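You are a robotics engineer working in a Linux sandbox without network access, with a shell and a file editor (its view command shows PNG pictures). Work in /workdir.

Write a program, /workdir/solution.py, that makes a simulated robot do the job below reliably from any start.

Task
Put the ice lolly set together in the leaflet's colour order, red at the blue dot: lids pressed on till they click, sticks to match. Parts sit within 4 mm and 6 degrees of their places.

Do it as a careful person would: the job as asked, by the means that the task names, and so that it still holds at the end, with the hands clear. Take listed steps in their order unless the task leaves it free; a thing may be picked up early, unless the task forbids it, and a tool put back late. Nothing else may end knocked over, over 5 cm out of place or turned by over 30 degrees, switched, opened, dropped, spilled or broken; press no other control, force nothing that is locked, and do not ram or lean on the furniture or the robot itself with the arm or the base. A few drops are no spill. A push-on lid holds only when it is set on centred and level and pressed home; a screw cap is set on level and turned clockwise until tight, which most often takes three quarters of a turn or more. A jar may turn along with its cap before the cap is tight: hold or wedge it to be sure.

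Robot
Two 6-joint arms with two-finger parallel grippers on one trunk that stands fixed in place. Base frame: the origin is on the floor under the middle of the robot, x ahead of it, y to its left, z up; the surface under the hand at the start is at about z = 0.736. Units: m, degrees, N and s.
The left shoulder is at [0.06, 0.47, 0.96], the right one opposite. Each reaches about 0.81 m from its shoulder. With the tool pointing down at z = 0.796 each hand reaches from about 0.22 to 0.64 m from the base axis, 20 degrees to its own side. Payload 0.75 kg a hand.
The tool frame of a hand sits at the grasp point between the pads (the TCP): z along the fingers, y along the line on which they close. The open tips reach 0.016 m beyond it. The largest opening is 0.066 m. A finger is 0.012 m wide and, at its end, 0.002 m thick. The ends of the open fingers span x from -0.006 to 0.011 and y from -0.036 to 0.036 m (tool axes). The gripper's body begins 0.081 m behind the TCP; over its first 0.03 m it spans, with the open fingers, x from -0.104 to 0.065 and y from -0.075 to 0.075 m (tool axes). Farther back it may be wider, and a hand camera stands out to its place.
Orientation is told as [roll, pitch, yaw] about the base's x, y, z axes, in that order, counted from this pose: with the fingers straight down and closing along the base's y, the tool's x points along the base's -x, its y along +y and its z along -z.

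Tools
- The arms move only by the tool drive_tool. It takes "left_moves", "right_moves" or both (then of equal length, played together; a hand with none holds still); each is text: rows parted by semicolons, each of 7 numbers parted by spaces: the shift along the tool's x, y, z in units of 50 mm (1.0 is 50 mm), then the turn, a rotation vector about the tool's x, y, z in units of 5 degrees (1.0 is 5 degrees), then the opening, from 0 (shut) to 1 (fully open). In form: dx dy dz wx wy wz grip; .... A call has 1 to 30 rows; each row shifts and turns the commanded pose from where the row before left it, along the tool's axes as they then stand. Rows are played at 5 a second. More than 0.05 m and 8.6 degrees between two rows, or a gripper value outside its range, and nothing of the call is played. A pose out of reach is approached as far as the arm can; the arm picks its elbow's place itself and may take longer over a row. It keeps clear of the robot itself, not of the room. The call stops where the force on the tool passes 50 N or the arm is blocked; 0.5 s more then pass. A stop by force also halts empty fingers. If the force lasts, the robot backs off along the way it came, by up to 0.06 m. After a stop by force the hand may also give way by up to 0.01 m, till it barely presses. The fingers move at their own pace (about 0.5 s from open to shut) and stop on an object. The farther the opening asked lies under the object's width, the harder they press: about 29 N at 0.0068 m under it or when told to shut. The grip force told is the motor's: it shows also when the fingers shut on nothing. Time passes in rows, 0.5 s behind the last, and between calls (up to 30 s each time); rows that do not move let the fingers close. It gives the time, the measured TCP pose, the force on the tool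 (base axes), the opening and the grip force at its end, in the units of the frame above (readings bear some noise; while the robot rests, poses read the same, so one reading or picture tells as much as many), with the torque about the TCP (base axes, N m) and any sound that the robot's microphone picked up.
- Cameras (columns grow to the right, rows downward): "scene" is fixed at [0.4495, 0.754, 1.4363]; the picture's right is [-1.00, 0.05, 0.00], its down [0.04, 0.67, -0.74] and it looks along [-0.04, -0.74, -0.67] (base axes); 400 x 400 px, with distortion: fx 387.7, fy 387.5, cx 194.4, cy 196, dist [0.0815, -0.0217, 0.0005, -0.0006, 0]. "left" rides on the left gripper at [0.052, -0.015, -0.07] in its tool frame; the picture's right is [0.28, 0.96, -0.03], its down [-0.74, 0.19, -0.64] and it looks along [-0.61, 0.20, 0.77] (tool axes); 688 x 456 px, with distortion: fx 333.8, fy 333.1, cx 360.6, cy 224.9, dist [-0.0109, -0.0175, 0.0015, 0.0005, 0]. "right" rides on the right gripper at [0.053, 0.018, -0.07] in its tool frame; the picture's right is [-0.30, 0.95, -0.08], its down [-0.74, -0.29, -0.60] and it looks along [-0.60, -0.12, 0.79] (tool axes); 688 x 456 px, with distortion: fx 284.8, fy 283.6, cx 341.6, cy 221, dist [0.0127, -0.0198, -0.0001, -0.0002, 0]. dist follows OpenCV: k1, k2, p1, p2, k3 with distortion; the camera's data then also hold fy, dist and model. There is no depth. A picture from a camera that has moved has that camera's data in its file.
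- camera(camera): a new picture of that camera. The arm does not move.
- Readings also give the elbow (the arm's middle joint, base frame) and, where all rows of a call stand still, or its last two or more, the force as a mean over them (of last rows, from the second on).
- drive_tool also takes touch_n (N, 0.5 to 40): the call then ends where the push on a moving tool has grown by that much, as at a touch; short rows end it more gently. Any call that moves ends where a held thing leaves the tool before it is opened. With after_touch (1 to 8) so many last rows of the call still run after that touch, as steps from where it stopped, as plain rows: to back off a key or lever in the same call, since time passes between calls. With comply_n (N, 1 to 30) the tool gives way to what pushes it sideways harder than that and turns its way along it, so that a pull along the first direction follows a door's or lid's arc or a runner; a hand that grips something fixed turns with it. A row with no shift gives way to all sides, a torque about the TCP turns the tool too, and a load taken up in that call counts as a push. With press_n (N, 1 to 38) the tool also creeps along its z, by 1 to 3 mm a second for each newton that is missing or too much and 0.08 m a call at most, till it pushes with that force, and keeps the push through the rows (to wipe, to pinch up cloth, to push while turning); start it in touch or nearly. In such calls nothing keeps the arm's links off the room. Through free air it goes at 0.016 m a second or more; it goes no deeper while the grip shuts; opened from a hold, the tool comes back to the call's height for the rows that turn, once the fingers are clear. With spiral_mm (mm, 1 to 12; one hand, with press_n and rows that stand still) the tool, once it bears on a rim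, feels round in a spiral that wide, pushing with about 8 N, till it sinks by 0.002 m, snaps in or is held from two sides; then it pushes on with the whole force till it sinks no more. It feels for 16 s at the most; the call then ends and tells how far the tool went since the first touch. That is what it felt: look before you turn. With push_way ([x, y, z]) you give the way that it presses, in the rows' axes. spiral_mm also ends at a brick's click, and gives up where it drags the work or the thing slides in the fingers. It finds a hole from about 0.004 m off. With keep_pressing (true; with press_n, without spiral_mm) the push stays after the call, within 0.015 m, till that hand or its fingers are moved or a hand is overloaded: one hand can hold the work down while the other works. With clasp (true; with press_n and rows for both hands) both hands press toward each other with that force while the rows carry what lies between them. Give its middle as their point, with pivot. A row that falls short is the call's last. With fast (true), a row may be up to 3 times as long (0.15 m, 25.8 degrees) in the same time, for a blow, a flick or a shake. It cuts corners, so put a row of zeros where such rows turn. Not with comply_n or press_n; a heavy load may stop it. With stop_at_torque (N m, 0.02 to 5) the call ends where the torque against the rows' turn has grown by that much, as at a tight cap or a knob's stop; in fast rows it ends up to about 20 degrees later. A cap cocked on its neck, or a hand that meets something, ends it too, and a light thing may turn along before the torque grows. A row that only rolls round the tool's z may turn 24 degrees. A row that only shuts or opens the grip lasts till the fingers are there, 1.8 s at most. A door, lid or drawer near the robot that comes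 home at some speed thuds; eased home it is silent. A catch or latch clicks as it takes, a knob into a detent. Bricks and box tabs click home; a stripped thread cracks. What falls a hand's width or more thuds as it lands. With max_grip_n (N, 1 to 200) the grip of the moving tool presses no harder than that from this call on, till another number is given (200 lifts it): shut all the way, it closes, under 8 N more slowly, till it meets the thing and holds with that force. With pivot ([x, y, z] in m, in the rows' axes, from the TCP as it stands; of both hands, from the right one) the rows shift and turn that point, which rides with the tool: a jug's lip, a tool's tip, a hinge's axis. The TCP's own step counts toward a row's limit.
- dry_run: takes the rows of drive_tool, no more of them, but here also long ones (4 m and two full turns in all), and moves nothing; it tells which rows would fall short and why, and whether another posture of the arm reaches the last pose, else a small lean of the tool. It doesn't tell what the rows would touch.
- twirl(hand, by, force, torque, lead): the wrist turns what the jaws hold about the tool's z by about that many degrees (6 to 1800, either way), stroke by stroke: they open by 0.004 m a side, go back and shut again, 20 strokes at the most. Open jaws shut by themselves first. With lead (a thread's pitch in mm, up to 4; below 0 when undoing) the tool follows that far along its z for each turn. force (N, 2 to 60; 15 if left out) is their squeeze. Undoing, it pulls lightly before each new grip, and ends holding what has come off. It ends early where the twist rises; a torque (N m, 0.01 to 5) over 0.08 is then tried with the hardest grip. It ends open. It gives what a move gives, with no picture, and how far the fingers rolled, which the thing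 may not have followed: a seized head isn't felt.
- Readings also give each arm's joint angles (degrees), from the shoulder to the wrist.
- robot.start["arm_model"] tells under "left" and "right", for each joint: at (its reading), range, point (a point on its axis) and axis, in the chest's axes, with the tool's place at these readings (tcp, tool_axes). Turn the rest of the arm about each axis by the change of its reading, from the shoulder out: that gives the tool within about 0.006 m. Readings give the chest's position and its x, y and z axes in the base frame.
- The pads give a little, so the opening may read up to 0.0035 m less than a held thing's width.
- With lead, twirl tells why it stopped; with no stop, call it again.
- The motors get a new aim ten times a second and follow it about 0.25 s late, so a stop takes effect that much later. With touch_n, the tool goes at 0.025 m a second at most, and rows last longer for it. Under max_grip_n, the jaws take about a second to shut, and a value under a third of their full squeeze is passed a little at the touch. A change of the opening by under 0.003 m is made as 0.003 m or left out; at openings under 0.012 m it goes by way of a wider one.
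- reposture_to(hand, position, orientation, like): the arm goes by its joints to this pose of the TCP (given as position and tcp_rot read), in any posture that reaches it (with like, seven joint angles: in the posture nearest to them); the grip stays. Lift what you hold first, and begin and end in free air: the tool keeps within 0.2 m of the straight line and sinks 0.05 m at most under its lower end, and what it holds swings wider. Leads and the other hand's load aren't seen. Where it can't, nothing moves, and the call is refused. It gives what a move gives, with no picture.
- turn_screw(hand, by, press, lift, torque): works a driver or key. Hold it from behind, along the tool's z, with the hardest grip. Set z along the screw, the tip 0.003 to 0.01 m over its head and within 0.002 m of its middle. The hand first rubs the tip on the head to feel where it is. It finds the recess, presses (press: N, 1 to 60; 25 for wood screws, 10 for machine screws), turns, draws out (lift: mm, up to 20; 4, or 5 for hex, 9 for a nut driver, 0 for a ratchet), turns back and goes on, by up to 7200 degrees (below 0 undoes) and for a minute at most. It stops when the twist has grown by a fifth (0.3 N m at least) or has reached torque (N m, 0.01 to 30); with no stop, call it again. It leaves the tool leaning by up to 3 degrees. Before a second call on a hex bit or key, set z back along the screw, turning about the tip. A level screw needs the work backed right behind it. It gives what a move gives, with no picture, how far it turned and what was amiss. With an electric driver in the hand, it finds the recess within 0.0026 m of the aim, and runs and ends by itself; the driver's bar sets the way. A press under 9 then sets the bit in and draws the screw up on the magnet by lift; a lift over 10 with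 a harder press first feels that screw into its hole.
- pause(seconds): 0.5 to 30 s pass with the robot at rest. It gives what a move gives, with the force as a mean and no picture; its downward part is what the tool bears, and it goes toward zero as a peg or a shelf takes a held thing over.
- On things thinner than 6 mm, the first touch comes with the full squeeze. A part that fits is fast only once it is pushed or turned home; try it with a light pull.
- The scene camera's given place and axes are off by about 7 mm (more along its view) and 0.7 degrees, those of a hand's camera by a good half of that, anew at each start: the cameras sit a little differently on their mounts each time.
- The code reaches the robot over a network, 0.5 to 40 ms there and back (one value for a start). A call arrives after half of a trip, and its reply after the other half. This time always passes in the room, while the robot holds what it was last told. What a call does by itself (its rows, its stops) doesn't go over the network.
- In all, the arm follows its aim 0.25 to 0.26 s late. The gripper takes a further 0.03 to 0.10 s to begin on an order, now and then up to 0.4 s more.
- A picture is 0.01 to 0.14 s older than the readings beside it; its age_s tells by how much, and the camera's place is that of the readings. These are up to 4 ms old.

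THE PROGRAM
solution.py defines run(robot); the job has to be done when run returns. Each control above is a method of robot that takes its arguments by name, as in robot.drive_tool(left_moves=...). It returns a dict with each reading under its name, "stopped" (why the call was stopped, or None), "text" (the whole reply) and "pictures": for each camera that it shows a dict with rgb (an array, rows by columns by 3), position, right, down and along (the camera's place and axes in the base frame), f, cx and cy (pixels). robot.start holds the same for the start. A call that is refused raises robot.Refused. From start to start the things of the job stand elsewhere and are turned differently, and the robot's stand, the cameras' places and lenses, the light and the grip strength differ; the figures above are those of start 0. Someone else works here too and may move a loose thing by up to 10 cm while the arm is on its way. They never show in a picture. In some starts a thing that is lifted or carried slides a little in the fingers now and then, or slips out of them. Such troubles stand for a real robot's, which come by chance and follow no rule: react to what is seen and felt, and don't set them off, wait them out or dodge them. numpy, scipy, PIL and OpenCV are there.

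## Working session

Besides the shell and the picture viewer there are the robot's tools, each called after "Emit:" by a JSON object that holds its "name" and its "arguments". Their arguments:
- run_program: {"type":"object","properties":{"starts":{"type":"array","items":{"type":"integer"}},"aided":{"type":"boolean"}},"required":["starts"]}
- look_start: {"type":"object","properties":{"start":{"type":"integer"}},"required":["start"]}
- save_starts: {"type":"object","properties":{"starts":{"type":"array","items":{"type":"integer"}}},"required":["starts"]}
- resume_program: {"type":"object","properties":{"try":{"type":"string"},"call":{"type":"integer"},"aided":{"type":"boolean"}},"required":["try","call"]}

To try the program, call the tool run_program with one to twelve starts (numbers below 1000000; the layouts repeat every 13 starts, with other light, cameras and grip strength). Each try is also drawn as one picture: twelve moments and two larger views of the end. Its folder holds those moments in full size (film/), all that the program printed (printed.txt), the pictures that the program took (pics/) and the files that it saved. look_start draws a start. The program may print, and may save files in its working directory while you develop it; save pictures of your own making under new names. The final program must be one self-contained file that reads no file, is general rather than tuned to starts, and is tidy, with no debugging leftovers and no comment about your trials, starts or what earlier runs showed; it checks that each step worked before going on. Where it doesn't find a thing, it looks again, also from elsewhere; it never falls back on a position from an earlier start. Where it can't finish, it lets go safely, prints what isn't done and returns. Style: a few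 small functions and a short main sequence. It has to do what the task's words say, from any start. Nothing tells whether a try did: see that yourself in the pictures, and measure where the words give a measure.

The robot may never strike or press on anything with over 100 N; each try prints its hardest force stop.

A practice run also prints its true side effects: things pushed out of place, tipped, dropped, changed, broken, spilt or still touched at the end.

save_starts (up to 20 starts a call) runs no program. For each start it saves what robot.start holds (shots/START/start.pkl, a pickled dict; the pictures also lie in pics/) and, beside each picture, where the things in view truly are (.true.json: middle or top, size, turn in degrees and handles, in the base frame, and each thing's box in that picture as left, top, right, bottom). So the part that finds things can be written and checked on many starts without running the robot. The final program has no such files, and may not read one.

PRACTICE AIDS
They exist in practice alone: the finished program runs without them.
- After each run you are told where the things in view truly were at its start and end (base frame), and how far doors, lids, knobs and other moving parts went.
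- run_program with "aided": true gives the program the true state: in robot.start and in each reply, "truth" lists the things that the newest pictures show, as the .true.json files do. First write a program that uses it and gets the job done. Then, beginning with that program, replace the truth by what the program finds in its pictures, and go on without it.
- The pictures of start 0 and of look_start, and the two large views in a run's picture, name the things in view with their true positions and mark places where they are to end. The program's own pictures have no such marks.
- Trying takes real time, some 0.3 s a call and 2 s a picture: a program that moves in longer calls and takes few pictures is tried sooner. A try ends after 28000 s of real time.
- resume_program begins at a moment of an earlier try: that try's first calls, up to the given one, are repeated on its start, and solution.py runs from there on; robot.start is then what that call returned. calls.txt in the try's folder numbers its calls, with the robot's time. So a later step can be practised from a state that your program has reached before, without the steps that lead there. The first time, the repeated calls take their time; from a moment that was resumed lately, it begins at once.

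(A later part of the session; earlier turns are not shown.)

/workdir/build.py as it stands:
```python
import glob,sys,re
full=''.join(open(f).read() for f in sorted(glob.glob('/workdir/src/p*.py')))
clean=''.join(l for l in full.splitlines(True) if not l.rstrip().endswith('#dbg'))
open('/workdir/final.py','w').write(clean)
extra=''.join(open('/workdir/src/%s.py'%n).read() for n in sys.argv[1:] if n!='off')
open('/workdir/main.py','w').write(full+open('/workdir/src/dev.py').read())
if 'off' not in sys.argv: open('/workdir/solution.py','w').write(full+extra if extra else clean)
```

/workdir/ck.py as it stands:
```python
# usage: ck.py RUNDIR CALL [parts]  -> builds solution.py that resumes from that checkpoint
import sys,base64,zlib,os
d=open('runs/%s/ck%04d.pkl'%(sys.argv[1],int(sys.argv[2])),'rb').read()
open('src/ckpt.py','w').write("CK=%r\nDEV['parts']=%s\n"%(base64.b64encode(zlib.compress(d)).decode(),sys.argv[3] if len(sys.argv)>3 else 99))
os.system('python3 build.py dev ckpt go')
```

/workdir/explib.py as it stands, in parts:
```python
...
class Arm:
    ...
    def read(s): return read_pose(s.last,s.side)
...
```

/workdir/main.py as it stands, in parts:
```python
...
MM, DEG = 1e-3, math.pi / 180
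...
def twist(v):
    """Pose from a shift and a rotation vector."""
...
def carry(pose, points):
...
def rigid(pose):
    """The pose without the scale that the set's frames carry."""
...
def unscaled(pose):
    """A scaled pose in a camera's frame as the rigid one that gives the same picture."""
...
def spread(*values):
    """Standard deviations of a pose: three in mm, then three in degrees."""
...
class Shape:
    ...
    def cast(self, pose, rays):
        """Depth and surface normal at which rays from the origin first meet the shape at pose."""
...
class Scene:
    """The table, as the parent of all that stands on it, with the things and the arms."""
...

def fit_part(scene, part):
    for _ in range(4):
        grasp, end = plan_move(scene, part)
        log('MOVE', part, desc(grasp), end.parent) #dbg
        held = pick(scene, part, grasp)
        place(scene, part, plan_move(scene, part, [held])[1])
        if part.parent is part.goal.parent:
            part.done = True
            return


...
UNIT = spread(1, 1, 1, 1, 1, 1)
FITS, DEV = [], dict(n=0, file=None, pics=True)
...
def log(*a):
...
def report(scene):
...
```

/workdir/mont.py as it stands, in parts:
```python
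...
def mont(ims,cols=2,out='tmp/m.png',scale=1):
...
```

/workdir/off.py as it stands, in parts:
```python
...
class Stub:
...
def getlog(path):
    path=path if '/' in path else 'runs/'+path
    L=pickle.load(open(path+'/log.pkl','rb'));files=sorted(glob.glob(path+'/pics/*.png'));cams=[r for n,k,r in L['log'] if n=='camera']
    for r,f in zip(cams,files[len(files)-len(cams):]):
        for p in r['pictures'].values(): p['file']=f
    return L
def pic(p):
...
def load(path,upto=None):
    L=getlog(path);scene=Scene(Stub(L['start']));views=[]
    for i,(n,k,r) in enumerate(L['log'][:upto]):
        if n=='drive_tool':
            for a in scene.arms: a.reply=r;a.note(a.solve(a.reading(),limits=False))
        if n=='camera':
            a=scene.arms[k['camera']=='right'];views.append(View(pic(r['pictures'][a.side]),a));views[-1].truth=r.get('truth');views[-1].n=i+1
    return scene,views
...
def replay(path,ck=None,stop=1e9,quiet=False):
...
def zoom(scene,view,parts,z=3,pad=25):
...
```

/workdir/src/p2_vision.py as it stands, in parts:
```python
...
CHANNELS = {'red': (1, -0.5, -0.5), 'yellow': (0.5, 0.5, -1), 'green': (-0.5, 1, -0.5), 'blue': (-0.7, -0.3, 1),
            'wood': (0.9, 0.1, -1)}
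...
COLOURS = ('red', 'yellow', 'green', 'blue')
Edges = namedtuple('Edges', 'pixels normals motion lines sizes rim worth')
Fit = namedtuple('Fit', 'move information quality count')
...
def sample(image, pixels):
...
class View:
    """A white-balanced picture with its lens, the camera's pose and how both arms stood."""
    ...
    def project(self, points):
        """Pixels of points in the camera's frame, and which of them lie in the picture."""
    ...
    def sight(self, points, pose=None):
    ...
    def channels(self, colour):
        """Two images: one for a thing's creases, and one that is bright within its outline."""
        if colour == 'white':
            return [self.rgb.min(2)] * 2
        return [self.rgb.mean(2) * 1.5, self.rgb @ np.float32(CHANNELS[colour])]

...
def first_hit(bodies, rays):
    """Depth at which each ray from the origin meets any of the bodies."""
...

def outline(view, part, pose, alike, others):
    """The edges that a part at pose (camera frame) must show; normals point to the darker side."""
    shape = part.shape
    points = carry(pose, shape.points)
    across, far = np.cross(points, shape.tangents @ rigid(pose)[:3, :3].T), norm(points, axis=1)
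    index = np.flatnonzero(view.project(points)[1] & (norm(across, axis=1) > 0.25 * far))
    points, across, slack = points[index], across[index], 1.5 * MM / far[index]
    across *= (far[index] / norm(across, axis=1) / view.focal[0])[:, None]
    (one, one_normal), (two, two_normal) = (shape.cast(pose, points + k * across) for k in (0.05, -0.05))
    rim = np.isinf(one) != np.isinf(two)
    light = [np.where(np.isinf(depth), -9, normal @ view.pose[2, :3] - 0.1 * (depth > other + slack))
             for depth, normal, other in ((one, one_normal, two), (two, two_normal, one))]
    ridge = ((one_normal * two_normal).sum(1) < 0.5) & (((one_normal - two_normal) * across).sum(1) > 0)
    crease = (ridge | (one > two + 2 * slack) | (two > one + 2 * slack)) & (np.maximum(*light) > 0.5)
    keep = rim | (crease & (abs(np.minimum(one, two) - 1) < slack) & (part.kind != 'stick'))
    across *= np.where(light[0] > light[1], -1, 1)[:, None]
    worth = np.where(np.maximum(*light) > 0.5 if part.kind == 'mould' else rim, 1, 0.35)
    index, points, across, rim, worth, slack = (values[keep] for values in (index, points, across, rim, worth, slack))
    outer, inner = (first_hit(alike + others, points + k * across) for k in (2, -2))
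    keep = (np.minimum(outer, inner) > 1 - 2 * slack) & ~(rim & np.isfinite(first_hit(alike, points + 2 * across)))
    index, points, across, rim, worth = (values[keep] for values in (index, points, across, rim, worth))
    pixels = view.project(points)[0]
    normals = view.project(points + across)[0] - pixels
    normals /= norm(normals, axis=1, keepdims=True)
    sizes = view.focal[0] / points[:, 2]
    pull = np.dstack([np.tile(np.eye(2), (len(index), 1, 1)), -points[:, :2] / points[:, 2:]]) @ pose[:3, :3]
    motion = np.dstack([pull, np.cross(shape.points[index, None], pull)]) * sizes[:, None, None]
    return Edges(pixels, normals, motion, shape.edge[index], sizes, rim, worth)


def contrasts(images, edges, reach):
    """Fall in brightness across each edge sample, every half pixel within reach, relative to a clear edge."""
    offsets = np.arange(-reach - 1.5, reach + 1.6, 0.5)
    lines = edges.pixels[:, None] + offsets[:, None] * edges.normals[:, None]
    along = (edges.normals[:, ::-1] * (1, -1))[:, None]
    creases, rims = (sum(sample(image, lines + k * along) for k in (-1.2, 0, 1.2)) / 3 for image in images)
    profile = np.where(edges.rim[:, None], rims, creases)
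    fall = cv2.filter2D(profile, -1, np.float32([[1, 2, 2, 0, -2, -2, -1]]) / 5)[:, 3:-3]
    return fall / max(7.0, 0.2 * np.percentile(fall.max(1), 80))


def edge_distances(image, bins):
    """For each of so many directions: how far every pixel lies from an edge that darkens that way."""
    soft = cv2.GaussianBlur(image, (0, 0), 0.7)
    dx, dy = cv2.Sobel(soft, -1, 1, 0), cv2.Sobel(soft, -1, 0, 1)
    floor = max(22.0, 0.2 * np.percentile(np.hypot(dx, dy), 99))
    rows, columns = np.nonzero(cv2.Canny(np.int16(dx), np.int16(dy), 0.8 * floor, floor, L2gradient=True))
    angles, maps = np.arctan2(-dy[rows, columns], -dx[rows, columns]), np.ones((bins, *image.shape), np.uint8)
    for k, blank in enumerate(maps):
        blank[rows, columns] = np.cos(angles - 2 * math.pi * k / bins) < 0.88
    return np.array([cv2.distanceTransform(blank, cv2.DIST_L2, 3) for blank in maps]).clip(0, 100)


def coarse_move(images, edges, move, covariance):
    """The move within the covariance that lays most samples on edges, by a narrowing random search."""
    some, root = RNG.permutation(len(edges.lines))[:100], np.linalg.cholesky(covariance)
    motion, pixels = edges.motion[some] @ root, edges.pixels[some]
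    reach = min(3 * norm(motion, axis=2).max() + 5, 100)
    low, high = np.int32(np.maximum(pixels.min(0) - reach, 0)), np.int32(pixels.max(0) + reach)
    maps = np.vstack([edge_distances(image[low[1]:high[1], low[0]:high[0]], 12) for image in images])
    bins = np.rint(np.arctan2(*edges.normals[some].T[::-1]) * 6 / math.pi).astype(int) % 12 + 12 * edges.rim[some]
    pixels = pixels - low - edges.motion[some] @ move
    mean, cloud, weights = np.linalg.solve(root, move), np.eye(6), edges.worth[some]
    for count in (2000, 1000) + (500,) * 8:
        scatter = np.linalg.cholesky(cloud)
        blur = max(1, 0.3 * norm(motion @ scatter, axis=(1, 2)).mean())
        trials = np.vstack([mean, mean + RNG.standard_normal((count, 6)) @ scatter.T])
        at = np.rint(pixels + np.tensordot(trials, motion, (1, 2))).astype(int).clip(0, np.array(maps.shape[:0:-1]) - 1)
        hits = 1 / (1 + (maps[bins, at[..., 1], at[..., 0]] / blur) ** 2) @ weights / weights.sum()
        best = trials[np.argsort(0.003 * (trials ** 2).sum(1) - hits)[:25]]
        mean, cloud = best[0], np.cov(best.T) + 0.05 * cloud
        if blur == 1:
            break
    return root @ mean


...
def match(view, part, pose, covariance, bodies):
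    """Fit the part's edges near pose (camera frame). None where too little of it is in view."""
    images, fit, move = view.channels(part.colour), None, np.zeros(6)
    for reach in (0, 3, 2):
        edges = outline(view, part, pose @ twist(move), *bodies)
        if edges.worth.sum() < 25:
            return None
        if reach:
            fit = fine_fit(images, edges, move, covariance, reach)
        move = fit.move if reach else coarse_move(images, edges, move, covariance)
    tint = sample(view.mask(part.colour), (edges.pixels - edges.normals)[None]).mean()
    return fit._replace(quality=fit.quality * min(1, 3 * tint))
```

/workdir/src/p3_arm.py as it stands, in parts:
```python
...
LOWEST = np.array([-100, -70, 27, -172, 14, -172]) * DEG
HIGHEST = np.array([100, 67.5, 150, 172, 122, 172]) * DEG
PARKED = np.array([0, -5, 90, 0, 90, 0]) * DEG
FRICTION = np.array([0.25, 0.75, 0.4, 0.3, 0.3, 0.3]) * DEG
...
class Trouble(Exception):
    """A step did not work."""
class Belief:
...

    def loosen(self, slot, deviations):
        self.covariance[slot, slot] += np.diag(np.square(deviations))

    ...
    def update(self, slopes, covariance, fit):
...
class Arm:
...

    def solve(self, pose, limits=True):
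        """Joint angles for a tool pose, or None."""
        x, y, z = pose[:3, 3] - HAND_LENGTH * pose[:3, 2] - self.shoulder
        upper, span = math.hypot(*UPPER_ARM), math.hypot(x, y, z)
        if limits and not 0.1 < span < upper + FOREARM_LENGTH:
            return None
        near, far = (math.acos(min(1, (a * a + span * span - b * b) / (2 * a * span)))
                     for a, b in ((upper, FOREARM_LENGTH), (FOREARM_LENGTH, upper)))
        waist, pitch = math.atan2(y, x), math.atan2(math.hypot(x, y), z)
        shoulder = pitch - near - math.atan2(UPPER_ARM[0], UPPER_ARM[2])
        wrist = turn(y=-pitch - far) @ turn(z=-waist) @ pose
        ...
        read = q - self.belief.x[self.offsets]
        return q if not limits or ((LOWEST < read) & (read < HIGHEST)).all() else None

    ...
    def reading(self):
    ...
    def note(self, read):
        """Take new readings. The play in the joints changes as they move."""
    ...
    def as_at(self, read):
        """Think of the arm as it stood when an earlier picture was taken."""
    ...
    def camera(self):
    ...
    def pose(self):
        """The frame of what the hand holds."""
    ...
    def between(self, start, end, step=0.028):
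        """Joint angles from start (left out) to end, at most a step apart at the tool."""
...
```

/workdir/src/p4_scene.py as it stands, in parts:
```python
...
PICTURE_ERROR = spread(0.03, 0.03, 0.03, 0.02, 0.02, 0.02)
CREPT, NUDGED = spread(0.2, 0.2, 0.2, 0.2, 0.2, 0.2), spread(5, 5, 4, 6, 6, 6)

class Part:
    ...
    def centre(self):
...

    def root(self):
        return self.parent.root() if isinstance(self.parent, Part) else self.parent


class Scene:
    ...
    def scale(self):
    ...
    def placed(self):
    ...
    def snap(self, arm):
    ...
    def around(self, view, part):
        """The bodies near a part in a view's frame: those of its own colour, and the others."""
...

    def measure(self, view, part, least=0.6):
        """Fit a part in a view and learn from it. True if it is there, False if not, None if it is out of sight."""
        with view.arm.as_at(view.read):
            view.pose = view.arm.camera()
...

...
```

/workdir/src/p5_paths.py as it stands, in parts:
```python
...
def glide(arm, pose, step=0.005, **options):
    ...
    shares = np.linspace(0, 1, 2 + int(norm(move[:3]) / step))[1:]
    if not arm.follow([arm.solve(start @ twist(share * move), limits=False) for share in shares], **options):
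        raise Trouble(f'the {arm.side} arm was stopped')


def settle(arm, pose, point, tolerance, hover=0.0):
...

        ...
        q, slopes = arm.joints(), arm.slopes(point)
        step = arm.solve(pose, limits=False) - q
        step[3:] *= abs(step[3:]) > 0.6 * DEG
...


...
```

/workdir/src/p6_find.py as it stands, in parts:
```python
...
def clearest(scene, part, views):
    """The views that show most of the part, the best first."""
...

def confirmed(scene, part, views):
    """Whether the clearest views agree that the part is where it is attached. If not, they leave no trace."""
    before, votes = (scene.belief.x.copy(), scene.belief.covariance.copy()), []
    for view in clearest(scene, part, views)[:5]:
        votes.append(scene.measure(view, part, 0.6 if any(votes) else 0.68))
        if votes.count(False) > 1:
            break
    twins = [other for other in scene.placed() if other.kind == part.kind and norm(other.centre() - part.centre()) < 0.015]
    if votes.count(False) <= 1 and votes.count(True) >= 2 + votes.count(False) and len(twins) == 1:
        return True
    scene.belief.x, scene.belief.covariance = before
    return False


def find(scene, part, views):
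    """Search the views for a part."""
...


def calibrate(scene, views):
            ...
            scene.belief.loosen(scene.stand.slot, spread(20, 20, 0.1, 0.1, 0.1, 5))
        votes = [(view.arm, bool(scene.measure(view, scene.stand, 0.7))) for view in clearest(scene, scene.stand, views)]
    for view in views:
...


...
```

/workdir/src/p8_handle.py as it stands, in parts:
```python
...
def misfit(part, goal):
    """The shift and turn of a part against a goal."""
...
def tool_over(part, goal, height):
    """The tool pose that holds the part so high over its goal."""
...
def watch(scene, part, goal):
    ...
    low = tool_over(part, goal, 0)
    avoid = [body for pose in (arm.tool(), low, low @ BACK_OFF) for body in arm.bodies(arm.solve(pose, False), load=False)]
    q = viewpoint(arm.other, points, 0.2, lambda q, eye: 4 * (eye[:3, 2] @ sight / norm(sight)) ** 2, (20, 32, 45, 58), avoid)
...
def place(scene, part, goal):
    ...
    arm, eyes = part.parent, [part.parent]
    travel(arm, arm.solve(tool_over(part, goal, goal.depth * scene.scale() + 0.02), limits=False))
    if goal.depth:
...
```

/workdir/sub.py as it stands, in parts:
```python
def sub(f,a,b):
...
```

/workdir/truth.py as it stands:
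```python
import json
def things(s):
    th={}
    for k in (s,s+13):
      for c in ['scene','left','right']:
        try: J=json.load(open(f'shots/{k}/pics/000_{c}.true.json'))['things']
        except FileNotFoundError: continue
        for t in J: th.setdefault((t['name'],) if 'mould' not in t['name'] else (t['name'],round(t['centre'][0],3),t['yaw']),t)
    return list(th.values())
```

View /workdir/tmp/m.png

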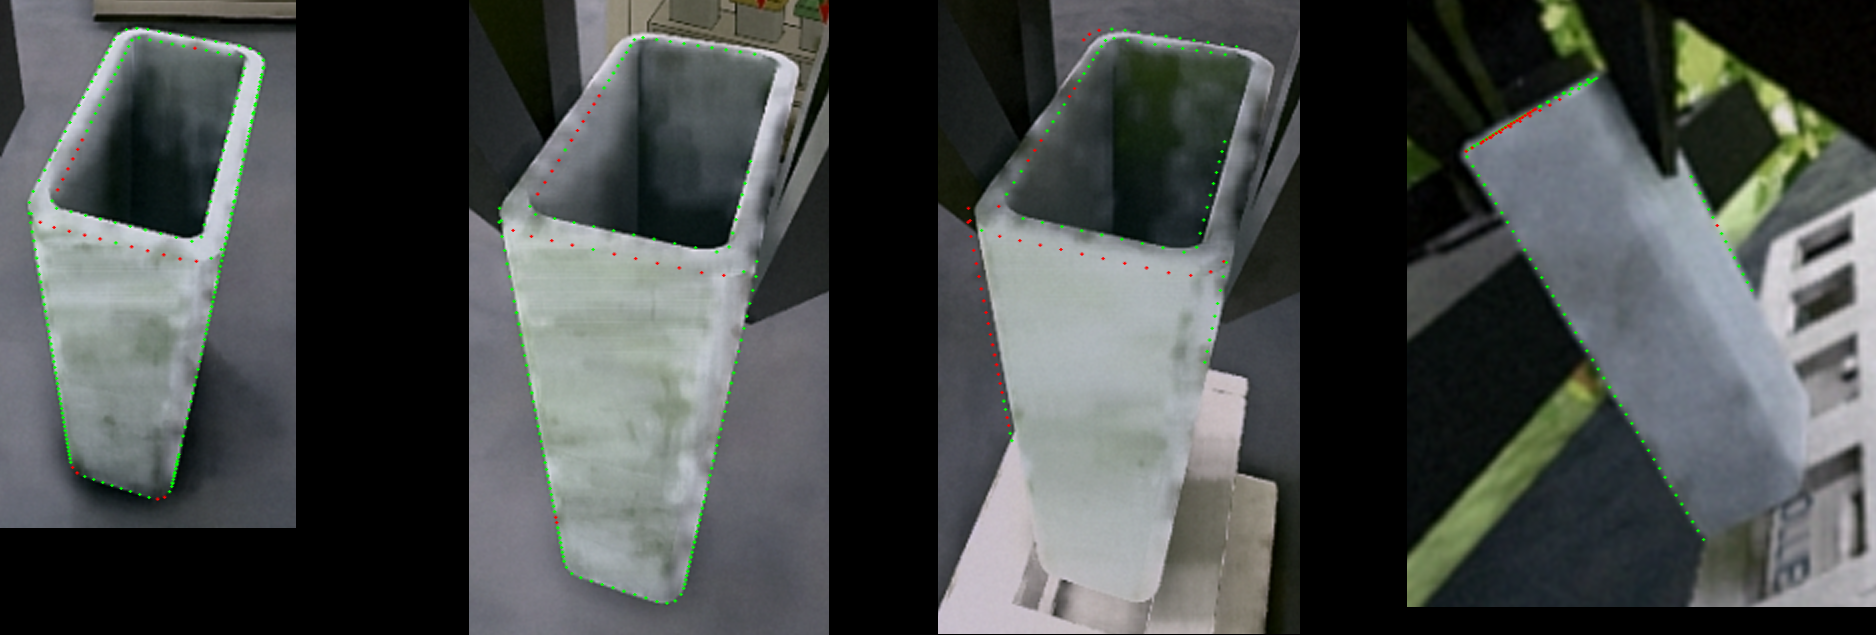

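```bash
cd /workdir && python3 - <<'EOF'
from sub import *
between('p2_vision.py','def outline(','def edge_distances','''def outline(view, part, pose, alike, others):
    """The edges that a part at pose (camera frame) must show; normals point to the darker side."""
    shape = part.shape
    points = carry(pose, shape.points)
    across, far = np.cross(points, shape.tangents @ rigid(pose)[:3, :3].T), norm(points, axis=1)
    index = np.flatnonzero(view.project(points)[1] & (norm(across, axis=1) > 0.25 * far))
    points, across, slack = points[index], across[index], 1.5 * MM / far[index]
    across *= (far[index] / norm(across, axis=1) / view.focal[0])[:, None]
    (one, one_normal), (two, two_normal) = (shape.cast(pose, points + k * across) for k in (0.05, -0.05))
    rim = np.isinf(one) != np.isinf(two)
    light = [np.where(np.isinf(depth), -9, normal @ view.pose[2, :3] - 0.1 * (depth > other + slack))
             for depth, normal, other in ((one, one_normal, two), (two, two_normal, one))]
    across *= np.where(light[0] > light[1], -1, 1)[:, None]
    turning = ((one_normal - two_normal) * across).sum(1) * (light[1] - light[0])
    ridge, cliff = ((one_normal * two_normal).sum(1) < 0.5) & (turning > 0), (one > two + 2 * slack) | (two > one + 2 * slack)
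    broad = np.isfinite(shape.cast(pose, points - 1.2 * across)[0] + shape.cast(pose, points + 1.2 * across)[0])
    top = np.maximum(*light) > 0.5
    keep = rim | ((ridge | cliff) & top & broad & (abs(np.minimum(one, two) - 1) < slack) & (part.kind != 'stick'))
    worth = np.where(top & cliff if part.kind == 'mould' else rim, 1, 0.4)
    index, points, across, rim, worth, slack = (values[keep] for values in (index, points, across, rim, worth, slack))
    keep = np.minimum(*(first_hit(alike + others, points + k * across) for k in (2, -2))) > 1 - 2 * slack
    sort = np.where(rim, np.where(np.isfinite(first_hit(alike, points + 2 * across)), FAINT, RIM), CREASE)
    index, points, across, sort, worth = (values[keep] for values in (index, points, across, sort, worth))
    pixels = view.project(points)[0]
    normals = view.project(points + across)[0] - pixels
    normals /= norm(normals, axis=1, keepdims=True)
    sizes = view.focal[0] / points[:, 2]
    pull = np.dstack([np.tile(np.eye(2), (len(index), 1, 1)), -points[:, :2] / points[:, 2:]]) @ pose[:3, :3]
    motion = np.dstack([pull, np.cross(shape.points[index, None], pull)]) * sizes[:, None, None]
    return Edges(pixels, normals, motion, shape.edge[index], sizes, sort, np.where(sort == FAINT, 0.25, worth))


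def contrasts(image, edges, reach):
    """Contrast across each edge sample, every half pixel within reach, relative to a clear edge."""
    offsets = np.arange(-reach - 1.5, reach + 1.6, 0.5)
    lines = edges.pixels[:, None] + offsets[:, None] * edges.normals[:, None]
    along = (edges.normals[:, ::-1] * (1, -1))[:, None]
    profile = sum(sample(image, lines + k * along) for k in (-1.2, 0, 1.2)) / 3
    falls = cv2.filter2D(profile, -1, np.float32([[1, 2, 2, 0, -2, -2, -1]]) / 5)[:, 3:-3]
    fall = np.choose(edges.sort[:, None], [falls[..., 0], falls[..., 1], 0.7 * norm(falls, axis=2)])
    return fall / max(7.0, 0.2 * np.percentile(fall.max(1), 80))


''')
sub('p2_vision.py',"sizes rim worth')","sizes sort worth')\nCREASE, RIM, FAINT = range(3)")
sub('p2_vision.py','''        """Two images: one for a thing's creases, and one that is bright within its outline."""
        if colour == 'white':
            return [self.rgb.min(2)] * 2
        return [self.rgb.mean(2) * 1.5, self.rgb @ np.float32(CHANNELS[colour])]''','''        """An image with one channel for a thing's creases and one that is bright within its outline."""
        if colour == 'white':
            return cv2.merge([functools.reduce(cv2.min, cv2.split(self.rgb))] * 2)
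        return cv2.transform(self.rgb, np.float32([(0.5, 0.5, 0.5), CHANNELS[colour]]))''')
s=open('src/p2_vision.py').read().replace('images, edges','image, edges').replace('images, fit','image, fit');open('src/p2_vision.py','w').write(s)
sub('p2_vision.py',"RNG.permutation(len(edges.lines))[:100]","RNG.permutation(np.flatnonzero(edges.sort != FAINT))[:100]")
sub('p2_vision.py',"edge_distances(image[low[1]:high[1], low[0]:high[0]], 12) for image in images]","edge_distances(channel, 12) for channel in cv2.split(image[low[1]:high[1], low[0]:high[0]])]")
sub('p2_vision.py',"edges.rim[some]","edges.sort[some]")
sub('p2_vision.py',"if edges.worth.sum() < 25:","if edges.worth[edges.sort != FAINT].sum() < 22:")
between('p4_scene.py','    def measure(',None,'''    def measure(self, view, part, least=SEEN):
        """Fit a part in a view and learn from a good fit. Returns the share of its edges found; None if it is out of sight."""
        with view.arm.as_at(view.read):
            view.pose = view.arm.camera()
            slopes = self.belief.slopes(lambda: unscaled(inv(view.arm.camera()) @ part.pose()), part.slots + view.arm.slots)
            covariance = slopes @ self.belief.covariance @ slopes.T + np.diag(PICTURE_ERROR ** 2)
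            fit = match(view, part, inv(view.pose) @ part.pose(), covariance, self.around(view, part))
            FITS.append((view, part, fit, fit and fit.move @ np.linalg.solve(covariance, fit.move))) #dbg
            if fit is None:
                return None
            quality = fit.quality * (fit.move @ np.linalg.solve(covariance, fit.move) < 40)
            if quality >= least:
                self.belief.update(slopes, covariance, fit)
                view.pose = view.arm.camera()
            return quality

    def track(self, views, part):
        """Follow a part in new views, in which it has either stayed or been nudged. Tells whether it was seen."""
        before, trials = self.belief.state(), []
        for slack, bonus in ((np.minimum(CREPT, 0.2 * part.play), 0.07), (np.minimum(NUDGED, 4 * part.play), 0)):
            self.belief.restore(before)
            self.belief.loosen(part.slot, slack)
            shares = [self.measure(view, part, SEEN - bonus) for view in views]
            trials.append(([share + bonus for share in shares if share is not None] or [bonus], self.belief.state()))
        shares, state = max(trials, key=lambda trial: np.mean(trial[0]) * (max(trial[0]) >= SEEN))
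        if state is trials[1][1]: log('  nudged', part) #dbg
        self.belief.restore(state)
        return max(shares) >= SEEN

    def look(self, arms, *parts):
        """Take a picture with each arm and follow the parts and what they sit in. Tells for each whether it was seen."""
        views = [self.snap(arm) for arm in arms]
        seen = [[self.track(views, link) for link in part.chain()][-1] for part in parts]
        report(self) #dbg
        return seen
''')
sub('p4_scene.py','''    def root(self):
        return self.parent.root() if isinstance(self.parent, Part) else self.parent''','''    def chain(self):
        """The parts that this one sits in, from the lowest up, and itself."""
        return (self.parent.chain() if isinstance(self.parent, Part) else []) + [self]

    def root(self):
        return self.chain()[0].parent''')
sub('p4_scene.py','CREPT, NUDGED =','SEEN, PLAINLY_SEEN = 0.6, 0.68\nCREPT, NUDGED =')
sub('p3_arm.py','''    def loosen(self''','''    def state(self):
        return self.x.copy(), self.covariance.copy()

    def restore(self, state):
        self.x, self.covariance = (array.copy() for array in state)

    def loosen(self''')
between('p6_find.py','def confirmed(','def find(','''def confirmed(scene, part, views):
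    """Whether the clearest views agree that the part is where it is attached. If not, they leave no trace."""
    before, ayes, noes = scene.belief.state(), 0, 0
    for view in clearest(scene, part, views)[:5]:
        least = SEEN if ayes else PLAINLY_SEEN
        if noes < 2 and (share := scene.measure(view, part, least)) is not None:
            ayes, noes = ayes + (share >= least), noes + (share < least)
    twins = [other for other in scene.placed() if other.kind == part.kind and norm(other.centre() - part.centre()) < 0.015]
    if noes < 2 and ayes >= 2 + noes and len(twins) == 1:
        return True
    scene.belief.restore(before)
    return False


''')
sub('p6_find.py',"bool(scene.measure(view, scene.stand, 0.7)))","(scene.measure(view, scene.stand, 0.7) or 0) >= 0.7)")
between('p3_arm.py','    def solve(','        x, y, z','''    def solve(self, pose, slack=0.0):
        """Joint angles for a tool pose; None if they pass the limits by more than so many margins."""
''')
sub('p3_arm.py',"if limits and not 0.1","if slack < np.inf and not 0.1")
sub('p3_arm.py',"return q if not limits or ((LOWEST < read) & (read < HIGHEST)).all() else None","return q if (np.maximum(LOWEST - read, read - HIGHEST) < slack * MARGIN).all() else None\n\n    def reach(self, pose):\n        if (q := self.solve(pose, 1)) is None:\n            raise Trouble(f'the {self.side} arm cannot reach there')\n        return q")
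sub('p3_arm.py',"PARKED =","MARGIN = np.array([5, 2.2, 6, 4, 6, 4]) * DEG\nPARKED =")
s=open('src/p3_arm.py').read().replace('limits=False','np.inf');open('src/p3_arm.py','w').write(s)
sub('p5_paths.py',"arm.solve(start @ twist(share * move), limits=False)","arm.reach(start @ twist(share * move))")
sub('p5_paths.py',"arm.solve(pose, limits=False)","arm.reach(pose)")
sub('p8_handle.py',"arm.solve(pose, False)","arm.solve(pose, np.inf)")
sub('p8_handle.py',"arm.solve(tool_over(part, goal, goal.depth * scene.scale() + 0.02), limits=False)","arm.reach(tool_over(part, goal, goal.depth * scene.scale() + 0.02))")
EOF
cat > t12.py <<'EOF'
from off import *
scene,F=replay('008_start0',119,132,False);p=F['fit_part']['part'];goal=F['place']['goal']
def feed(scene,path,a,b,base=0):
    "apply logged calls a+1..b; returns views"
    vs=[]
    for i,(n,k,r) in enumerate(getlog(path)['log'][a-base:b-base]):
        if n=='drive_tool':
            vs=[]
            for x in scene.arms: x.reply=r;x.note(x.solve(x.reading(),np.inf))
        else: x=scene.arms[k['camera']=='right'];vs.append(View(pic(r['pictures'][x.side]),x));vs[-1].n=DEV['n']=a+i+1
    return vs
for a,b in((132,140),(140,151)):
    vs=feed(scene,'008_start0',a,b);t=time.time();print(scene.track(vs,scene.stand),scene.track(vs,p),time.time()-t);report(scene);print(misfit(p,goal)/UNIT-(0,0,48.8,0,0,0))
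    if a==132: mont([zoom(scene,v,[p,scene.stand],z,15) for v,z in zip(vs,(2,4))])
EOF
sed -i 's/limits=False/np.inf/' off.py; python3 t12.py | grep -v settle
```

```text
#119 CHECKPOINT cpu 0 None None
#119 MOVE white mould ls+12 white stand
#122   pic 122 l mould:0.92/7/239 mould:0.93/1/239
#124   pic 124 l mould:0.87/2/234 mould:0.88/0/234
#125  at grasp [-0.17 -0.04  0.98  0.15  0.21 -0.29]
#126  width 0.0255 0.026835487755979298
#128   pic 128 l mould:0.80/0/167 mould:0.80/0/166
#128  in hand [-0.06 -0.20  1.33  0.16  0.35 -0.38]
#130  observer at 0.26, cos -0.06
#132   pic 131 l stand:0.90/9/87 stand:0.90/5/87 mould:0.75/0/169 mould:0.76/0/180
#132   pic 132 r stand:0.84/4/481 stand:0.84/1/479 mould:0.87/4/132 mould:0.88/5/144
#132  misfit [-0.65  3.31 14.11 -0.48 -0.78 -1.22]
ENDED End(132)
True True 0.2517130374908447
#140   pic 139 l stand:0.88/3/91 stand:0.86/1/91 mould:0.78/0/174 mould:0.78/0/172
#140   pic 140 r stand:0.84/0/445 stand:0.84/2/445 mould:0.64/10/149 mould:0.64/6/146
[-1.45  0.49  3.55 -0.36  0.29 -0.79]
True True 0.24196648597717285
#151   pic 150 l stand:0.95/3/89 stand:0.95/2/89 mould:0.79/0/170 mould:0.79/0/168
#151   pic 151 r stand:0.85/0/447 stand:0.85/1/447 mould:0.64/0/175 mould:0.65/1/174
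[ 5.21  2.47  1.62  1.95 -3.76 -0.45]
```

View /workdir/tmp/m.png

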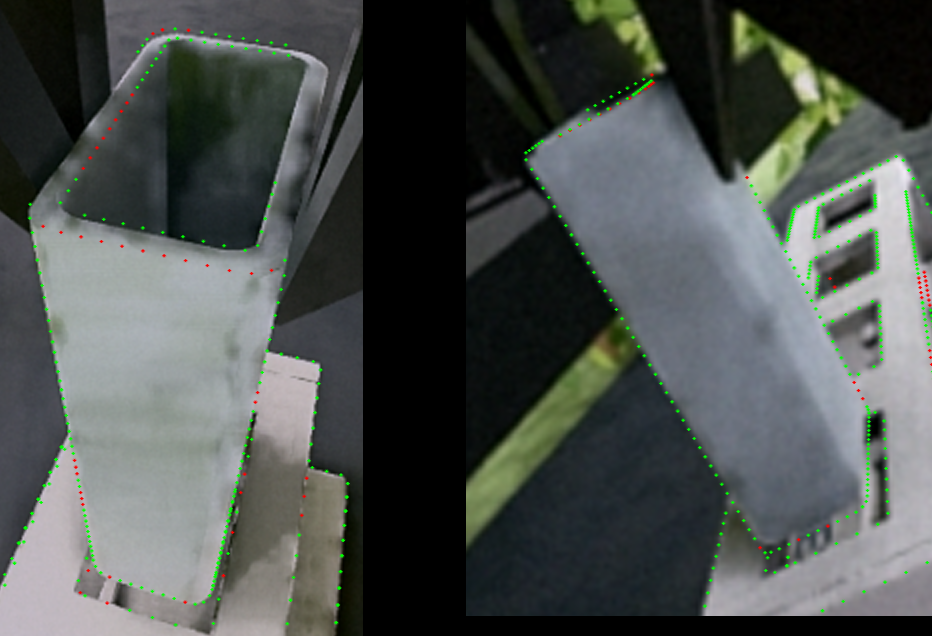

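```bash
cd /workdir && python3 ck.py 008_start0 119
```

```text
(no output)
```

Emit:
{"name": "resume_program", "arguments": {"try": "008_start0", "call": 119}}

```text
start 0: the program ran to its end; ended at 607 s after 236 calls; force stops 0; side effects: wj lolly mould is still touched; picture: runs/009_start0/film.png
truly, at the start (base frame, m): lolly stand middle [0.361, 0.069, 0.763], turned -76.0 degrees; lolly mould middle [0.496, 0.402, 0.782], turned -5.0 degrees; red lolly stick middle [0.548, 0.163, 0.802], turned -91.0 degrees; lolly mould middle [0.576, 0.262, 0.782], turned 148.0 degrees; yellow lolly stick middle [0.546, 0.057, 0.802], turned -91.0 degrees; lolly mould middle [0.395, 0.359, 0.782], turned -9.0 degrees; green lolly stick middle [0.545, 0.004, 0.802], turned -91.0 degrees; lolly mould middle [0.481, 0.313, 0.782], turned 172.0 degrees; blue lolly stick middle [0.547, 0.11, 0.802], turned -91.0 degrees; red drip lid middle [0.505, -0.21, 0.745], turned 46.0 degrees; yellow drip lid middle [0.301, -0.084, 0.745], turned -168.0 degrees; green drip lid middle [0.376, -0.219, 0.745], turned -9.0 degrees; blue drip lid middle [0.556, -0.083, 0.745], turned 3.0 degrees; stick holder middle [0.545, 0.083, 0.757], turned -91.0 degrees
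truly, at the end (base frame, m): lolly stand middle [0.361, 0.069, 0.763], turned -76.0 degrees; lolly mould middle [0.494, 0.405, 0.821], turned -5.0 degrees; lolly mould middle [0.388, -0.039, 0.787], turned 103.0 degrees; yellow lolly stick middle [0.546, 0.057, 0.802], turned -91.0 degrees; lolly mould middle [0.336, 0.177, 0.787], turned -76.0 degrees; green lolly stick middle [0.545, 0.004, 0.802], turned -91.0 degrees; lolly mould middle [0.371, 0.034, 0.787], turned 104.0 degrees; blue lolly stick middle [0.547, 0.11, 0.802], turned -91.0 degrees; red drip lid middle [0.505, -0.21, 0.745], turned 46.0 degrees; yellow drip lid middle [0.301, -0.084, 0.745], turned -168.0 degrees; green drip lid middle [0.376, -0.219, 0.745], turned -9.0 degrees; blue drip lid middle [0.556, -0.083, 0.745], turned 3.0 degrees; stick holder middle [0.545, 0.083, 0.757], turned -91.0 degrees
CRASH ^^^^^^^^^^^^^^^^^^^^^^^^^^^^^^^^^^^^^^^^^^^^^^^^^^^
  File "solution.py", line 751, in travel
    raise Trouble(f'the {arm.side} arm has no free way')
<run_path>.Trouble: the left arm has no free way
```

```bash
cd /workdir; grep -v 'settle\|pic ' runs/009_start0/log.txt | cut -c1-160 | head -90
```

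```text
#119 CHECKPOINT cpu 0 None None
#119 MOVE white mould ls+12 white stand
#126  at grasp [-0.33 -0.85  0.76  0.08  0.01 -0.12]
#127  width 0.0255 0.026835487755979298
#129  in hand [-0.53 -0.16  0.87  0.40  0.32 -0.29]
#131  observer at 0.27, cos -0.06
#133  misfit [ 0.72  2.45 17.07 -0.37 -0.63 -0.16]
#141  misfit [-1.82  0.22  2.81 -0.36  0.23 -0.17]
#152  misfit [-1.28 -0.21  2.84 -0.45  0.05 -0.08]
#161  misfit [-1.41  0.63  4.38 -0.32  0.44 -0.18]
#175  misfit [-0.69  0.77  2.39 -0.31  0.19 -0.17]
#196  misfit [-0.29  0.23  3.07 -0.31  0.12 -0.04]
#197  dip [0.00 0.62 0.00 0.00 0.00 0.00] [-0.02 -0.04  0.09 -0.05 -0.37  0.08] [-0.9, 3.0, 1.0]
#199  misfit [-1.78  0.12  2.63 -0.37  0.47 -0.06]
#225  misfit [-0.88  0.61  3.14  0.01  0.32 -0.12]
#240  misfit [-1.31  0.12  4.41  0.14  0.45 -0.16]
#241  dip [0.00 0.75 0.00 0.00 0.00 0.00] [ 0.05  0.51  0.15 -0.03 -0.22  0.11] [0.0, -1.1, 1.3]
#243  misfit [-0.25  0.24 -2.42  0.32  0.04 -0.03]
#243  ENTERED white mould 1
#246  misfit [ -1.38  -0.59 -46.62  -0.37   0.18  -0.29]
#246  down [0.6, -0.3, 1.5]
#250  SITS white mould [ 0.16 -0.36  1.15  0.04 -0.29 -0.21]
#250 CHECKPOINT cpu 7 [20.30 27.00] [119.94 104.00]
#250 MOVE white mould ls-4 white stand
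#256  at grasp [-0.18 -0.13 -1.18  0.22 -0.24 -0.22]
#257  width 0.0258 0.026860397687108243
#259  in hand [ 0.07 -0.05 -1.41  0.53 -0.15 -0.14]
#261  observer at 0.27, cos 0.18
#263  misfit [-1.20 -0.58 19.12  0.58  0.61 -0.64]
#268  misfit [ 1.95 -0.04  3.01  0.18 -0.72  0.01]
#275  misfit [ 1.77  0.17  4.28  0.43 -0.89  0.07]
#276  dip [0.00 1.11 0.00 0.00 0.00 0.00] [ 0.01  1.14 -0.11 -0.17 -0.01  0.13] [-1.8, 3.5, -0.4]
#278  misfit [ 0.12 -1.27 -3.46 -0.15 -0.17 -0.12]
#278  ENTERED white mould 0
#281  misfit [  0.87   1.09 -47.65   0.39   0.05  -0.02]
#281  down [-2.3, 0.7, 9.6]
#285   nudged white mould
#285  SITS white mould [0.33 1.43 1.22 0.57 0.41 0.14]
#285 CHECKPOINT cpu 12 [30.80 42.00] [159.01 124.00]
#285 MOVE white mould ls-4 white stand
#295  at grasp [-0.51  0.68 -1.04  0.54 -0.24 -0.12]
#296  width 0.0258 0.026869480201662924
#298  in hand [-0.03 -0.13 -1.18 -0.20 -0.12 -0.14]
#301  observer at 0.26, cos 0.19
#303  misfit [-3.57 -0.03 19.50  0.70  0.79  0.01]
#314  misfit [ 1.61 -0.29  4.15  0.25 -0.57  0.27]
#317  misfit [ 1.37  0.42  3.78  0.22 -0.59  0.18]
#318  dip [0.00 0.77 0.00 0.00 0.00 0.00] [ 0.16  0.46 -0.15  0.04 -0.01  0.14] [-2.7, 5.2, -0.4]
#320  misfit [ 0.66  1.73 -0.16  0.25 -0.31  0.04]
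#334  misfit [ 1.54 -0.05  4.13 -0.08 -0.27 -0.30]
#335  dip [0.00 0.81 0.00 0.00 0.00 0.00] [-0.11  0.78  0.43  0.06 -0.35 -0.18] [0.9, -1.3, 1.6]
#337  misfit [-0.95 -1.69 -5.85 -0.28  0.48 -0.26]
#337  ENTERED white mould 1
#340  misfit [ -0.63   0.80 -47.40   0.54   0.24   0.06]
#340  down [1.3, -1.3, 11.4]
#344  SITS white mould [-1.07 -0.10  1.13 -0.28  0.66  0.21]
#344 CHECKPOINT cpu 17 [44.04 61.00] [224.29 164.00]
#344 MOVE white mould ls-4 white stand
#351  at grasp [ 1.21  0.60  1.14 -0.04  0.22  0.14]
#352  width 0.0255 0.02688149097775744
#354  in hand [ 1.34 -0.18  1.09 -0.60  0.29 -0.18]
#355 Traceback (most recent call last):
  File "solution.py", line 1387, in run
    try: _run(tap)
         ~~~~^^^^^
  File "solution.py", line 1314, in run
    assemble(scene, parts)
    ~~~~~~~~^^^^^^^^^^^^^^
  File "solution.py", line 1307, in assemble
    fit_part(scene, part)
    ~~~~~~~~^^^^^^^^^^^^^
  File "solution.py", line 1294, in fit_part
    place(scene, part, plan_move(scene, part, [held])[1])
    ~~~~~^^^^^^^^^^^^^^^^^^^^^^^^^^^^^^^^^^^^^^^^^^^^^^^^
  File "solution.py", line 1224, in place
    travel(arm, arm.reach(tool_over(part, goal, goal.depth * scene.scale() + 0.02)))
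    ~~~~~~^^^^^^^^^^^^^^^^^^^^^^^^^^^^^^^^^^^^^^^^^^^^^^^^^^^^^^^^^^^^^^^^^^^^^^^^^^
  File "solution.py", line 751, in travel
    raise Trouble(f'the {arm.side} arm has no free way')
<run_path>.Trouble: the left arm has no free way
```

```bash
cd /workdir && cat > t11.py <<'EOF'
from off import *
def table(parts):
    L=getlog(parts[0][0]);scene=Scene(Stub(L['start']));C={a.side:a.reading() for a in scene.arms};R=[];last={a.side:(a.read,a.read) for a in scene.arms}
    for i,(n,k,r) in enumerate(sum((getlog(p)['log'][:u] for p,u in parts),[])):
        if n!='drive_tool': continue
        for a in scene.arms:
            a.reply=r
            if a.side+'_moves' not in k: continue
            rows=k[a.side+'_moves'].split(';')
            for row in rows: C[a.side]=C[a.side]@twist(np.array(row.split(),float)[:6]*spread(50,50,50,5,5,5))
            q=a.solve(a.reading(),np.inf);aim=a.solve(C[a.side],np.inf)
            R.append((i+1,a.side,len(rows),aim/DEG,q/DEG,last[a.side][0]/DEG,last[a.side][1]/DEG));last[a.side]=aim,q
    return scene,R
if __name__=='__main__':
  scene,R=table([('008_start0',119),('009_start0',None)])
  for i,s,n,aim,q,a0,q0 in R:
    if 161<i<225: print(i,n,'daim',aim-a0,'dq',q-q0,'lag',aim-q)
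EOF
python3 t11.py | sed 's/-0.00/  .  /g; s/ 0.00/  .  /g'
```

```text
162 1 daim [ 0.54   .     .     .     .     .  ] dq [ 0.18 -0.12  0.22  0.05   .   -0.02] lag [ 0.06 -1.68  0.89 -0.13 -0.59 -0.02]
163 1 daim [-0.57   .   -0.76   .     .     .  ] dq [-0.25  0.03 -0.54   .    0.29  0.03] lag [-0.25 -1.71  0.67 -0.14 -0.88 -0.05]
164 1 daim [ 0.57  1.56   .     .     .     .  ] dq [ 0.39  0.01 -0.03  0.06 -0.12 -0.04] lag [-0.08 -0.17  0.70 -0.19 -0.76 -0.01]
165 1 daim [-0.65  0.17   .     .     .     .  ] dq [-0.41  0.57 -0.81 -0.05  0.37  0.01] lag [-0.32 -0.57  1.51 -0.14 -1.14 -0.02]
166 1 daim [ 0.58   .    0.31   .     .     .  ] dq [ 0.29 -0.07  0.29 -0.02 -0.22  0.10] lag [-0.03 -0.50  1.53 -0.12 -0.92 -0.12]
167 1 daim [-0.57 -1.58  0.37   .     .     .  ] dq [-0.30 -0.02  0.46 -0.01 -0.22  0.03] lag [-0.30 -2.06  1.43 -0.11 -0.70 -0.15]
168 1 daim [ 0.58 -0.18  0.27   .     .     .  ] dq [ 0.20 -0.05   .    0.09  0.14 -0.22] lag [ 0.08 -2.20  1.70 -0.20 -0.84  0.07]
169 1 daim [-0.56   .     .     .     .     .  ] dq [-0.18 -0.04 -0.11   .    0.15  0.02] lag [-0.30 -2.15  1.81 -0.19 -0.99  0.05]
170 1 daim [ 0.55   .     .     .     .     .  ] dq [ 0.30 -0.06  0.11 -0.02 -0.05  0.10] lag [-0.04 -2.10  1.70 -0.17 -0.94 -0.05]
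171 1 daim [-0.59   .     .     .     .     .  ] dq [-0.42  0.01 -0.03   .    0.01 -0.02] lag [-0.22 -2.11  1.73 -0.17 -0.95 -0.04]
172 1 daim [ 0.61   .     .     .     .     .  ] dq [ 0.34  0.01 -0.04  0.01  0.03 -0.07] lag [ 0.05 -2.12  1.77 -0.19 -0.98  0.03]
173 1 daim [-0.56   .     .     .     .     .  ] dq [-0.16 -0.08  0.39 -0.06 -0.18  0.07] lag [-0.35 -2.04  1.38 -0.12 -0.81 -0.04]
176 1 daim [ 0.57 -0.26   .     .     .     .  ] dq [ 0.27 -0.10  0.14  0.01 -0.04 -0.03] lag [-0.05 -2.19  1.24 -0.13 -0.77 -0.01]
177 1 daim [-0.60 -0.11   .     .     .     .  ] dq [-0.55 -0.47  0.20  0.01 -0.18  0.02] lag [-0.10 -1.83  1.04 -0.14 -0.59 -0.03]
178 1 daim [ 0.67  1.58   .     .     .     .  ] dq [ 0.63 -0.10  0.28  0.05 -0.32  0.01] lag [-0.06 -0.16  0.76 -0.19 -0.28 -0.04]
179 1 daim [-0.66  0.51 -0.91   .    0.76   .  ] dq [-0.59  0.21 -0.36 -0.01  0.81 -0.04] lag [-0.13  0.14  0.21 -0.17 -0.33  0.01]
180 1 daim [ 0.65  0.32 -0.41   .     .     .  ] dq [ 0.43  0.49 -0.61  0.06  0.22 -0.08] lag [ 0.08 -0.02  0.41 -0.23 -0.55  0.08]
181 1 daim [-0.60  0.19 -0.31   .     .     .  ] dq [-0.39  0.12 -0.29  0.09  0.13 -0.02] lag [-0.13  0.04  0.38 -0.33 -0.67  0.10]
182 1 daim [ 0.57  0.14 -0.19   .     .     .  ] dq [ 0.31  0.01  0.04   .   -0.50  0.08] lag [ 0.13  0.17  0.15 -0.32 -0.17  0.02]
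183 1 daim [-0.57   .    1.27   .     .     .  ] dq [-0.29  0.58 -0.26  0.04  0.66 -0.13] lag [-0.16 -0.41  1.68 -0.36 -0.84  0.15]
184 1 daim [ 0.56 -1.68  0.28   .   -0.70   .  ] dq [ 0.38 -0.05  0.05 -0.14 -0.28  0.10] lag [ 0.02 -2.04  1.90 -0.22 -1.26  0.05]
185 1 daim [-0.56 -0.03   .     .     .     .  ] dq [-0.22  0.02 -0.06   .    0.04 -0.02] lag [-0.32 -2.09  1.96 -0.22 -1.29  0.07]
186 1 daim [  .   -0.14   .     .     .     .  ] dq [-0.04   .     .    0.01   .   -0.04] lag [-0.28 -2.24  1.97 -0.23 -1.30  0.11]
187 1 daim [  .   -0.16   .     .     .     .  ] dq [  .   -0.01  0.02  0.03  0.31  0.01] lag [-0.29 -2.38  1.94 -0.26 -1.60  0.09]
188 1 daim [  .   -0.45  0.28   .   -0.21   .  ] dq [ 0.02 -0.51  0.20  0.02 -0.59  0.05] lag [-0.31 -2.33  2.02 -0.28 -1.22  0.04]
189 1 daim [  .     .     .     .     .     .  ] dq [  .   -0.06  0.04   .    0.02   .  ] lag [-0.30 -2.27  1.98 -0.28 -1.24  0.05]
190 1 daim [  .    1.64   .     .     .     .  ] dq [-0.02 -0.06  0.70 -0.03 -0.52 -0.09] lag [-0.28 -0.57  1.28 -0.25 -0.73  0.14]
191 1 daim [  .   -1.75   .     .     .     .  ] dq [-0.01  0.02  0.05 -0.12  0.06  0.33] lag [-0.27 -2.34  1.22 -0.13 -0.79 -0.19]
192 1 daim [ 0.53 -0.11   .     .     .     .  ] dq [ 0.10 -0.20 -0.08  0.08  0.15 -0.13] lag [ 0.16 -2.24  1.30 -0.21 -0.93 -0.06]
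193 1 daim [  .    1.65 -0.38   .     .     .  ] dq [ 0.04 -0.01  0.03  0.04 -0.02 -0.17] lag [ 0.13 -0.58  0.89 -0.25 -0.92  0.11]
194 1 daim [-0.54  0.08 -0.09   .     .     .  ] dq [-0.09  0.02 -0.05   .    0.02  0.01] lag [-0.32 -0.52  0.85 -0.24 -0.94  0.11]
197 3 daim [  .    0.55   .     .     .     .  ] dq [-0.02 -0.03  0.10 -0.05 -0.38  0.07] lag [-0.30  0.06  0.75 -0.19 -0.56  0.03]
200 1 daim [  .     .    0.06  0.70  0.45   .  ] dq [-0.07  0.51 -0.46  0.40  0.86  0.07] lag [-0.24 -0.45  1.27  0.11 -0.98 -0.04]
201 1 daim [ 0.63 -1.90 -0.53 -1.03   .     .  ] dq [ 0.42 -0.76  0.22 -0.51 -0.33  0.01] lag [-0.03 -1.59  0.51 -0.42 -0.64 -0.04]
202 1 daim [-0.65  1.47   .     .     .     .  ] dq [-0.35 -0.06  0.62 -0.14 -0.39  0.02] lag [-0.32 -0.06 -0.11 -0.28 -0.25 -0.06]
203 1 daim [ 0.61  0.03  0.58   .     .     .  ] dq [ 0.39  0.12 -0.35 -0.05  0.46  0.21] lag [-0.11 -0.15  0.82 -0.23 -0.71 -0.28]
204 1 daim [-0.60  0.32 -0.54   .     .     .  ] dq [-0.47 -0.04  0.05  0.06 -0.02 -0.29] lag [-0.23  0.21  0.23 -0.28 -0.69  0.01]
205 1 daim [ 0.61  0.20 -0.28   .     .     .  ] dq [ 0.64  0.18 -0.09 -0.27 -0.10  0.22] lag [-0.27  0.23  0.04 -0.02 -0.59 -0.21]
206 1 daim [-0.59  0.07 -0.12   .     .     .  ] dq [-0.53  0.25 -0.31  0.16 -0.12 -0.09] lag [-0.33  0.04  0.24 -0.17 -0.47 -0.12]
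207 1 daim [ 0.55   .     .     .     .     .  ] dq [ 0.22  0.02 -0.10  0.12  0.13  0.08] lag [ 0.01  0.02  0.33 -0.29 -0.61 -0.20]
208 1 daim [-0.58   .     .     .     .     .  ] dq [-0.12  0.13 -0.29 -0.19  0.15 -0.16] lag [-0.45 -0.10  0.63 -0.10 -0.76 -0.05]
209 1 daim [ 0.59   .     .     .     .     .  ] dq [ 0.05  0.05 -0.12  0.06 -0.07 -0.07] lag [ 0.09 -0.15  0.74 -0.17 -0.69  0.03]
210 1 daim [  .   -1.43  0.64   .     .     .  ] dq [ 0.10   .   -0.27  0.09  0.44 -0.02] lag [-0.01 -1.59  1.65 -0.25 -1.14  0.05]
211 1 daim [-0.54   .     .     .     .     .  ] dq [-0.23  0.03 -0.06 -0.05 -0.29  0.06] lag [-0.32 -1.63  1.71 -0.21 -0.85 -0.01]
212 1 daim [ 0.57   .    0.11   .     .     .  ] dq [ 0.46 -0.04  0.30  0.08  0.33  0.37] lag [-0.20 -1.59  1.51 -0.29 -1.18 -0.38]
213 1 daim [-0.71 -0.14  0.43   .   -0.80   .  ] dq [-0.41 -0.01  0.33 -0.05 -0.95 -0.12] lag [-0.51 -1.72  1.61 -0.24 -1.03 -0.26]
214 1 daim [  .   -0.29  0.48   .     .     .  ] dq [-0.05  0.02  0.22 -0.04 -0.11 -0.03] lag [-0.46 -2.03  1.87 -0.20 -0.92 -0.23]
215 1 daim [ 0.55 -0.26  0.30   .     .     .  ] dq [ 0.19 -0.03  0.27 -0.15 -0.07  0.05] lag [-0.09 -2.26  1.89 -0.05 -0.86 -0.28]
216 1 daim [  .   -0.25  0.18   .     .     .  ] dq [ 0.05 -0.11  0.02  0.01  0.09 -0.05] lag [-0.14 -2.40  2.05 -0.06 -0.95 -0.23]
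217 1 daim [  .   -0.04   .     .     .     .  ] dq [ 0.01 -0.31  0.59 -0.01 -0.06  0.03] lag [-0.15 -2.13  1.46 -0.05 -0.89 -0.26]
218 1 daim [  .     .   -0.71   .     .     .  ] dq [-0.01 -0.10 -0.13  0.04  0.09  0.06] lag [-0.14 -2.03  0.88 -0.08 -0.98 -0.33]
219 1 daim [-0.48   .   -0.23   .     .     .  ] dq [-0.40 -0.34  0.14  0.02 -0.44 -0.44] lag [-0.23 -1.69  0.51 -0.11 -0.54  0.11]
220 1 daim [ 0.66  1.71 -0.67   .    0.74   .  ] dq [ 0.41  0.06 -0.45  0.04  0.58  0.20] lag [ 0.02 -0.04  0.28 -0.15 -0.38 -0.09]
221 1 daim [-0.57  0.19  0.03   .     .     .  ] dq [-0.12  0.10 -0.09  0.09  0.17 -0.03] lag [-0.43  0.05  0.40 -0.24 -0.54 -0.06]
222 1 daim [  .    0.31 -0.27   .     .     .  ] dq [-0.04  0.16 -0.07 -0.05  0.04 -0.01] lag [-0.40  0.20  0.20 -0.19 -0.58 -0.05]
223 1 daim [  .    0.21 -0.18   .     .     .  ] dq [ 0.01  0.27 -0.19   .   -0.08  0.01] lag [-0.40  0.13  0.21 -0.19 -0.50 -0.06]
```

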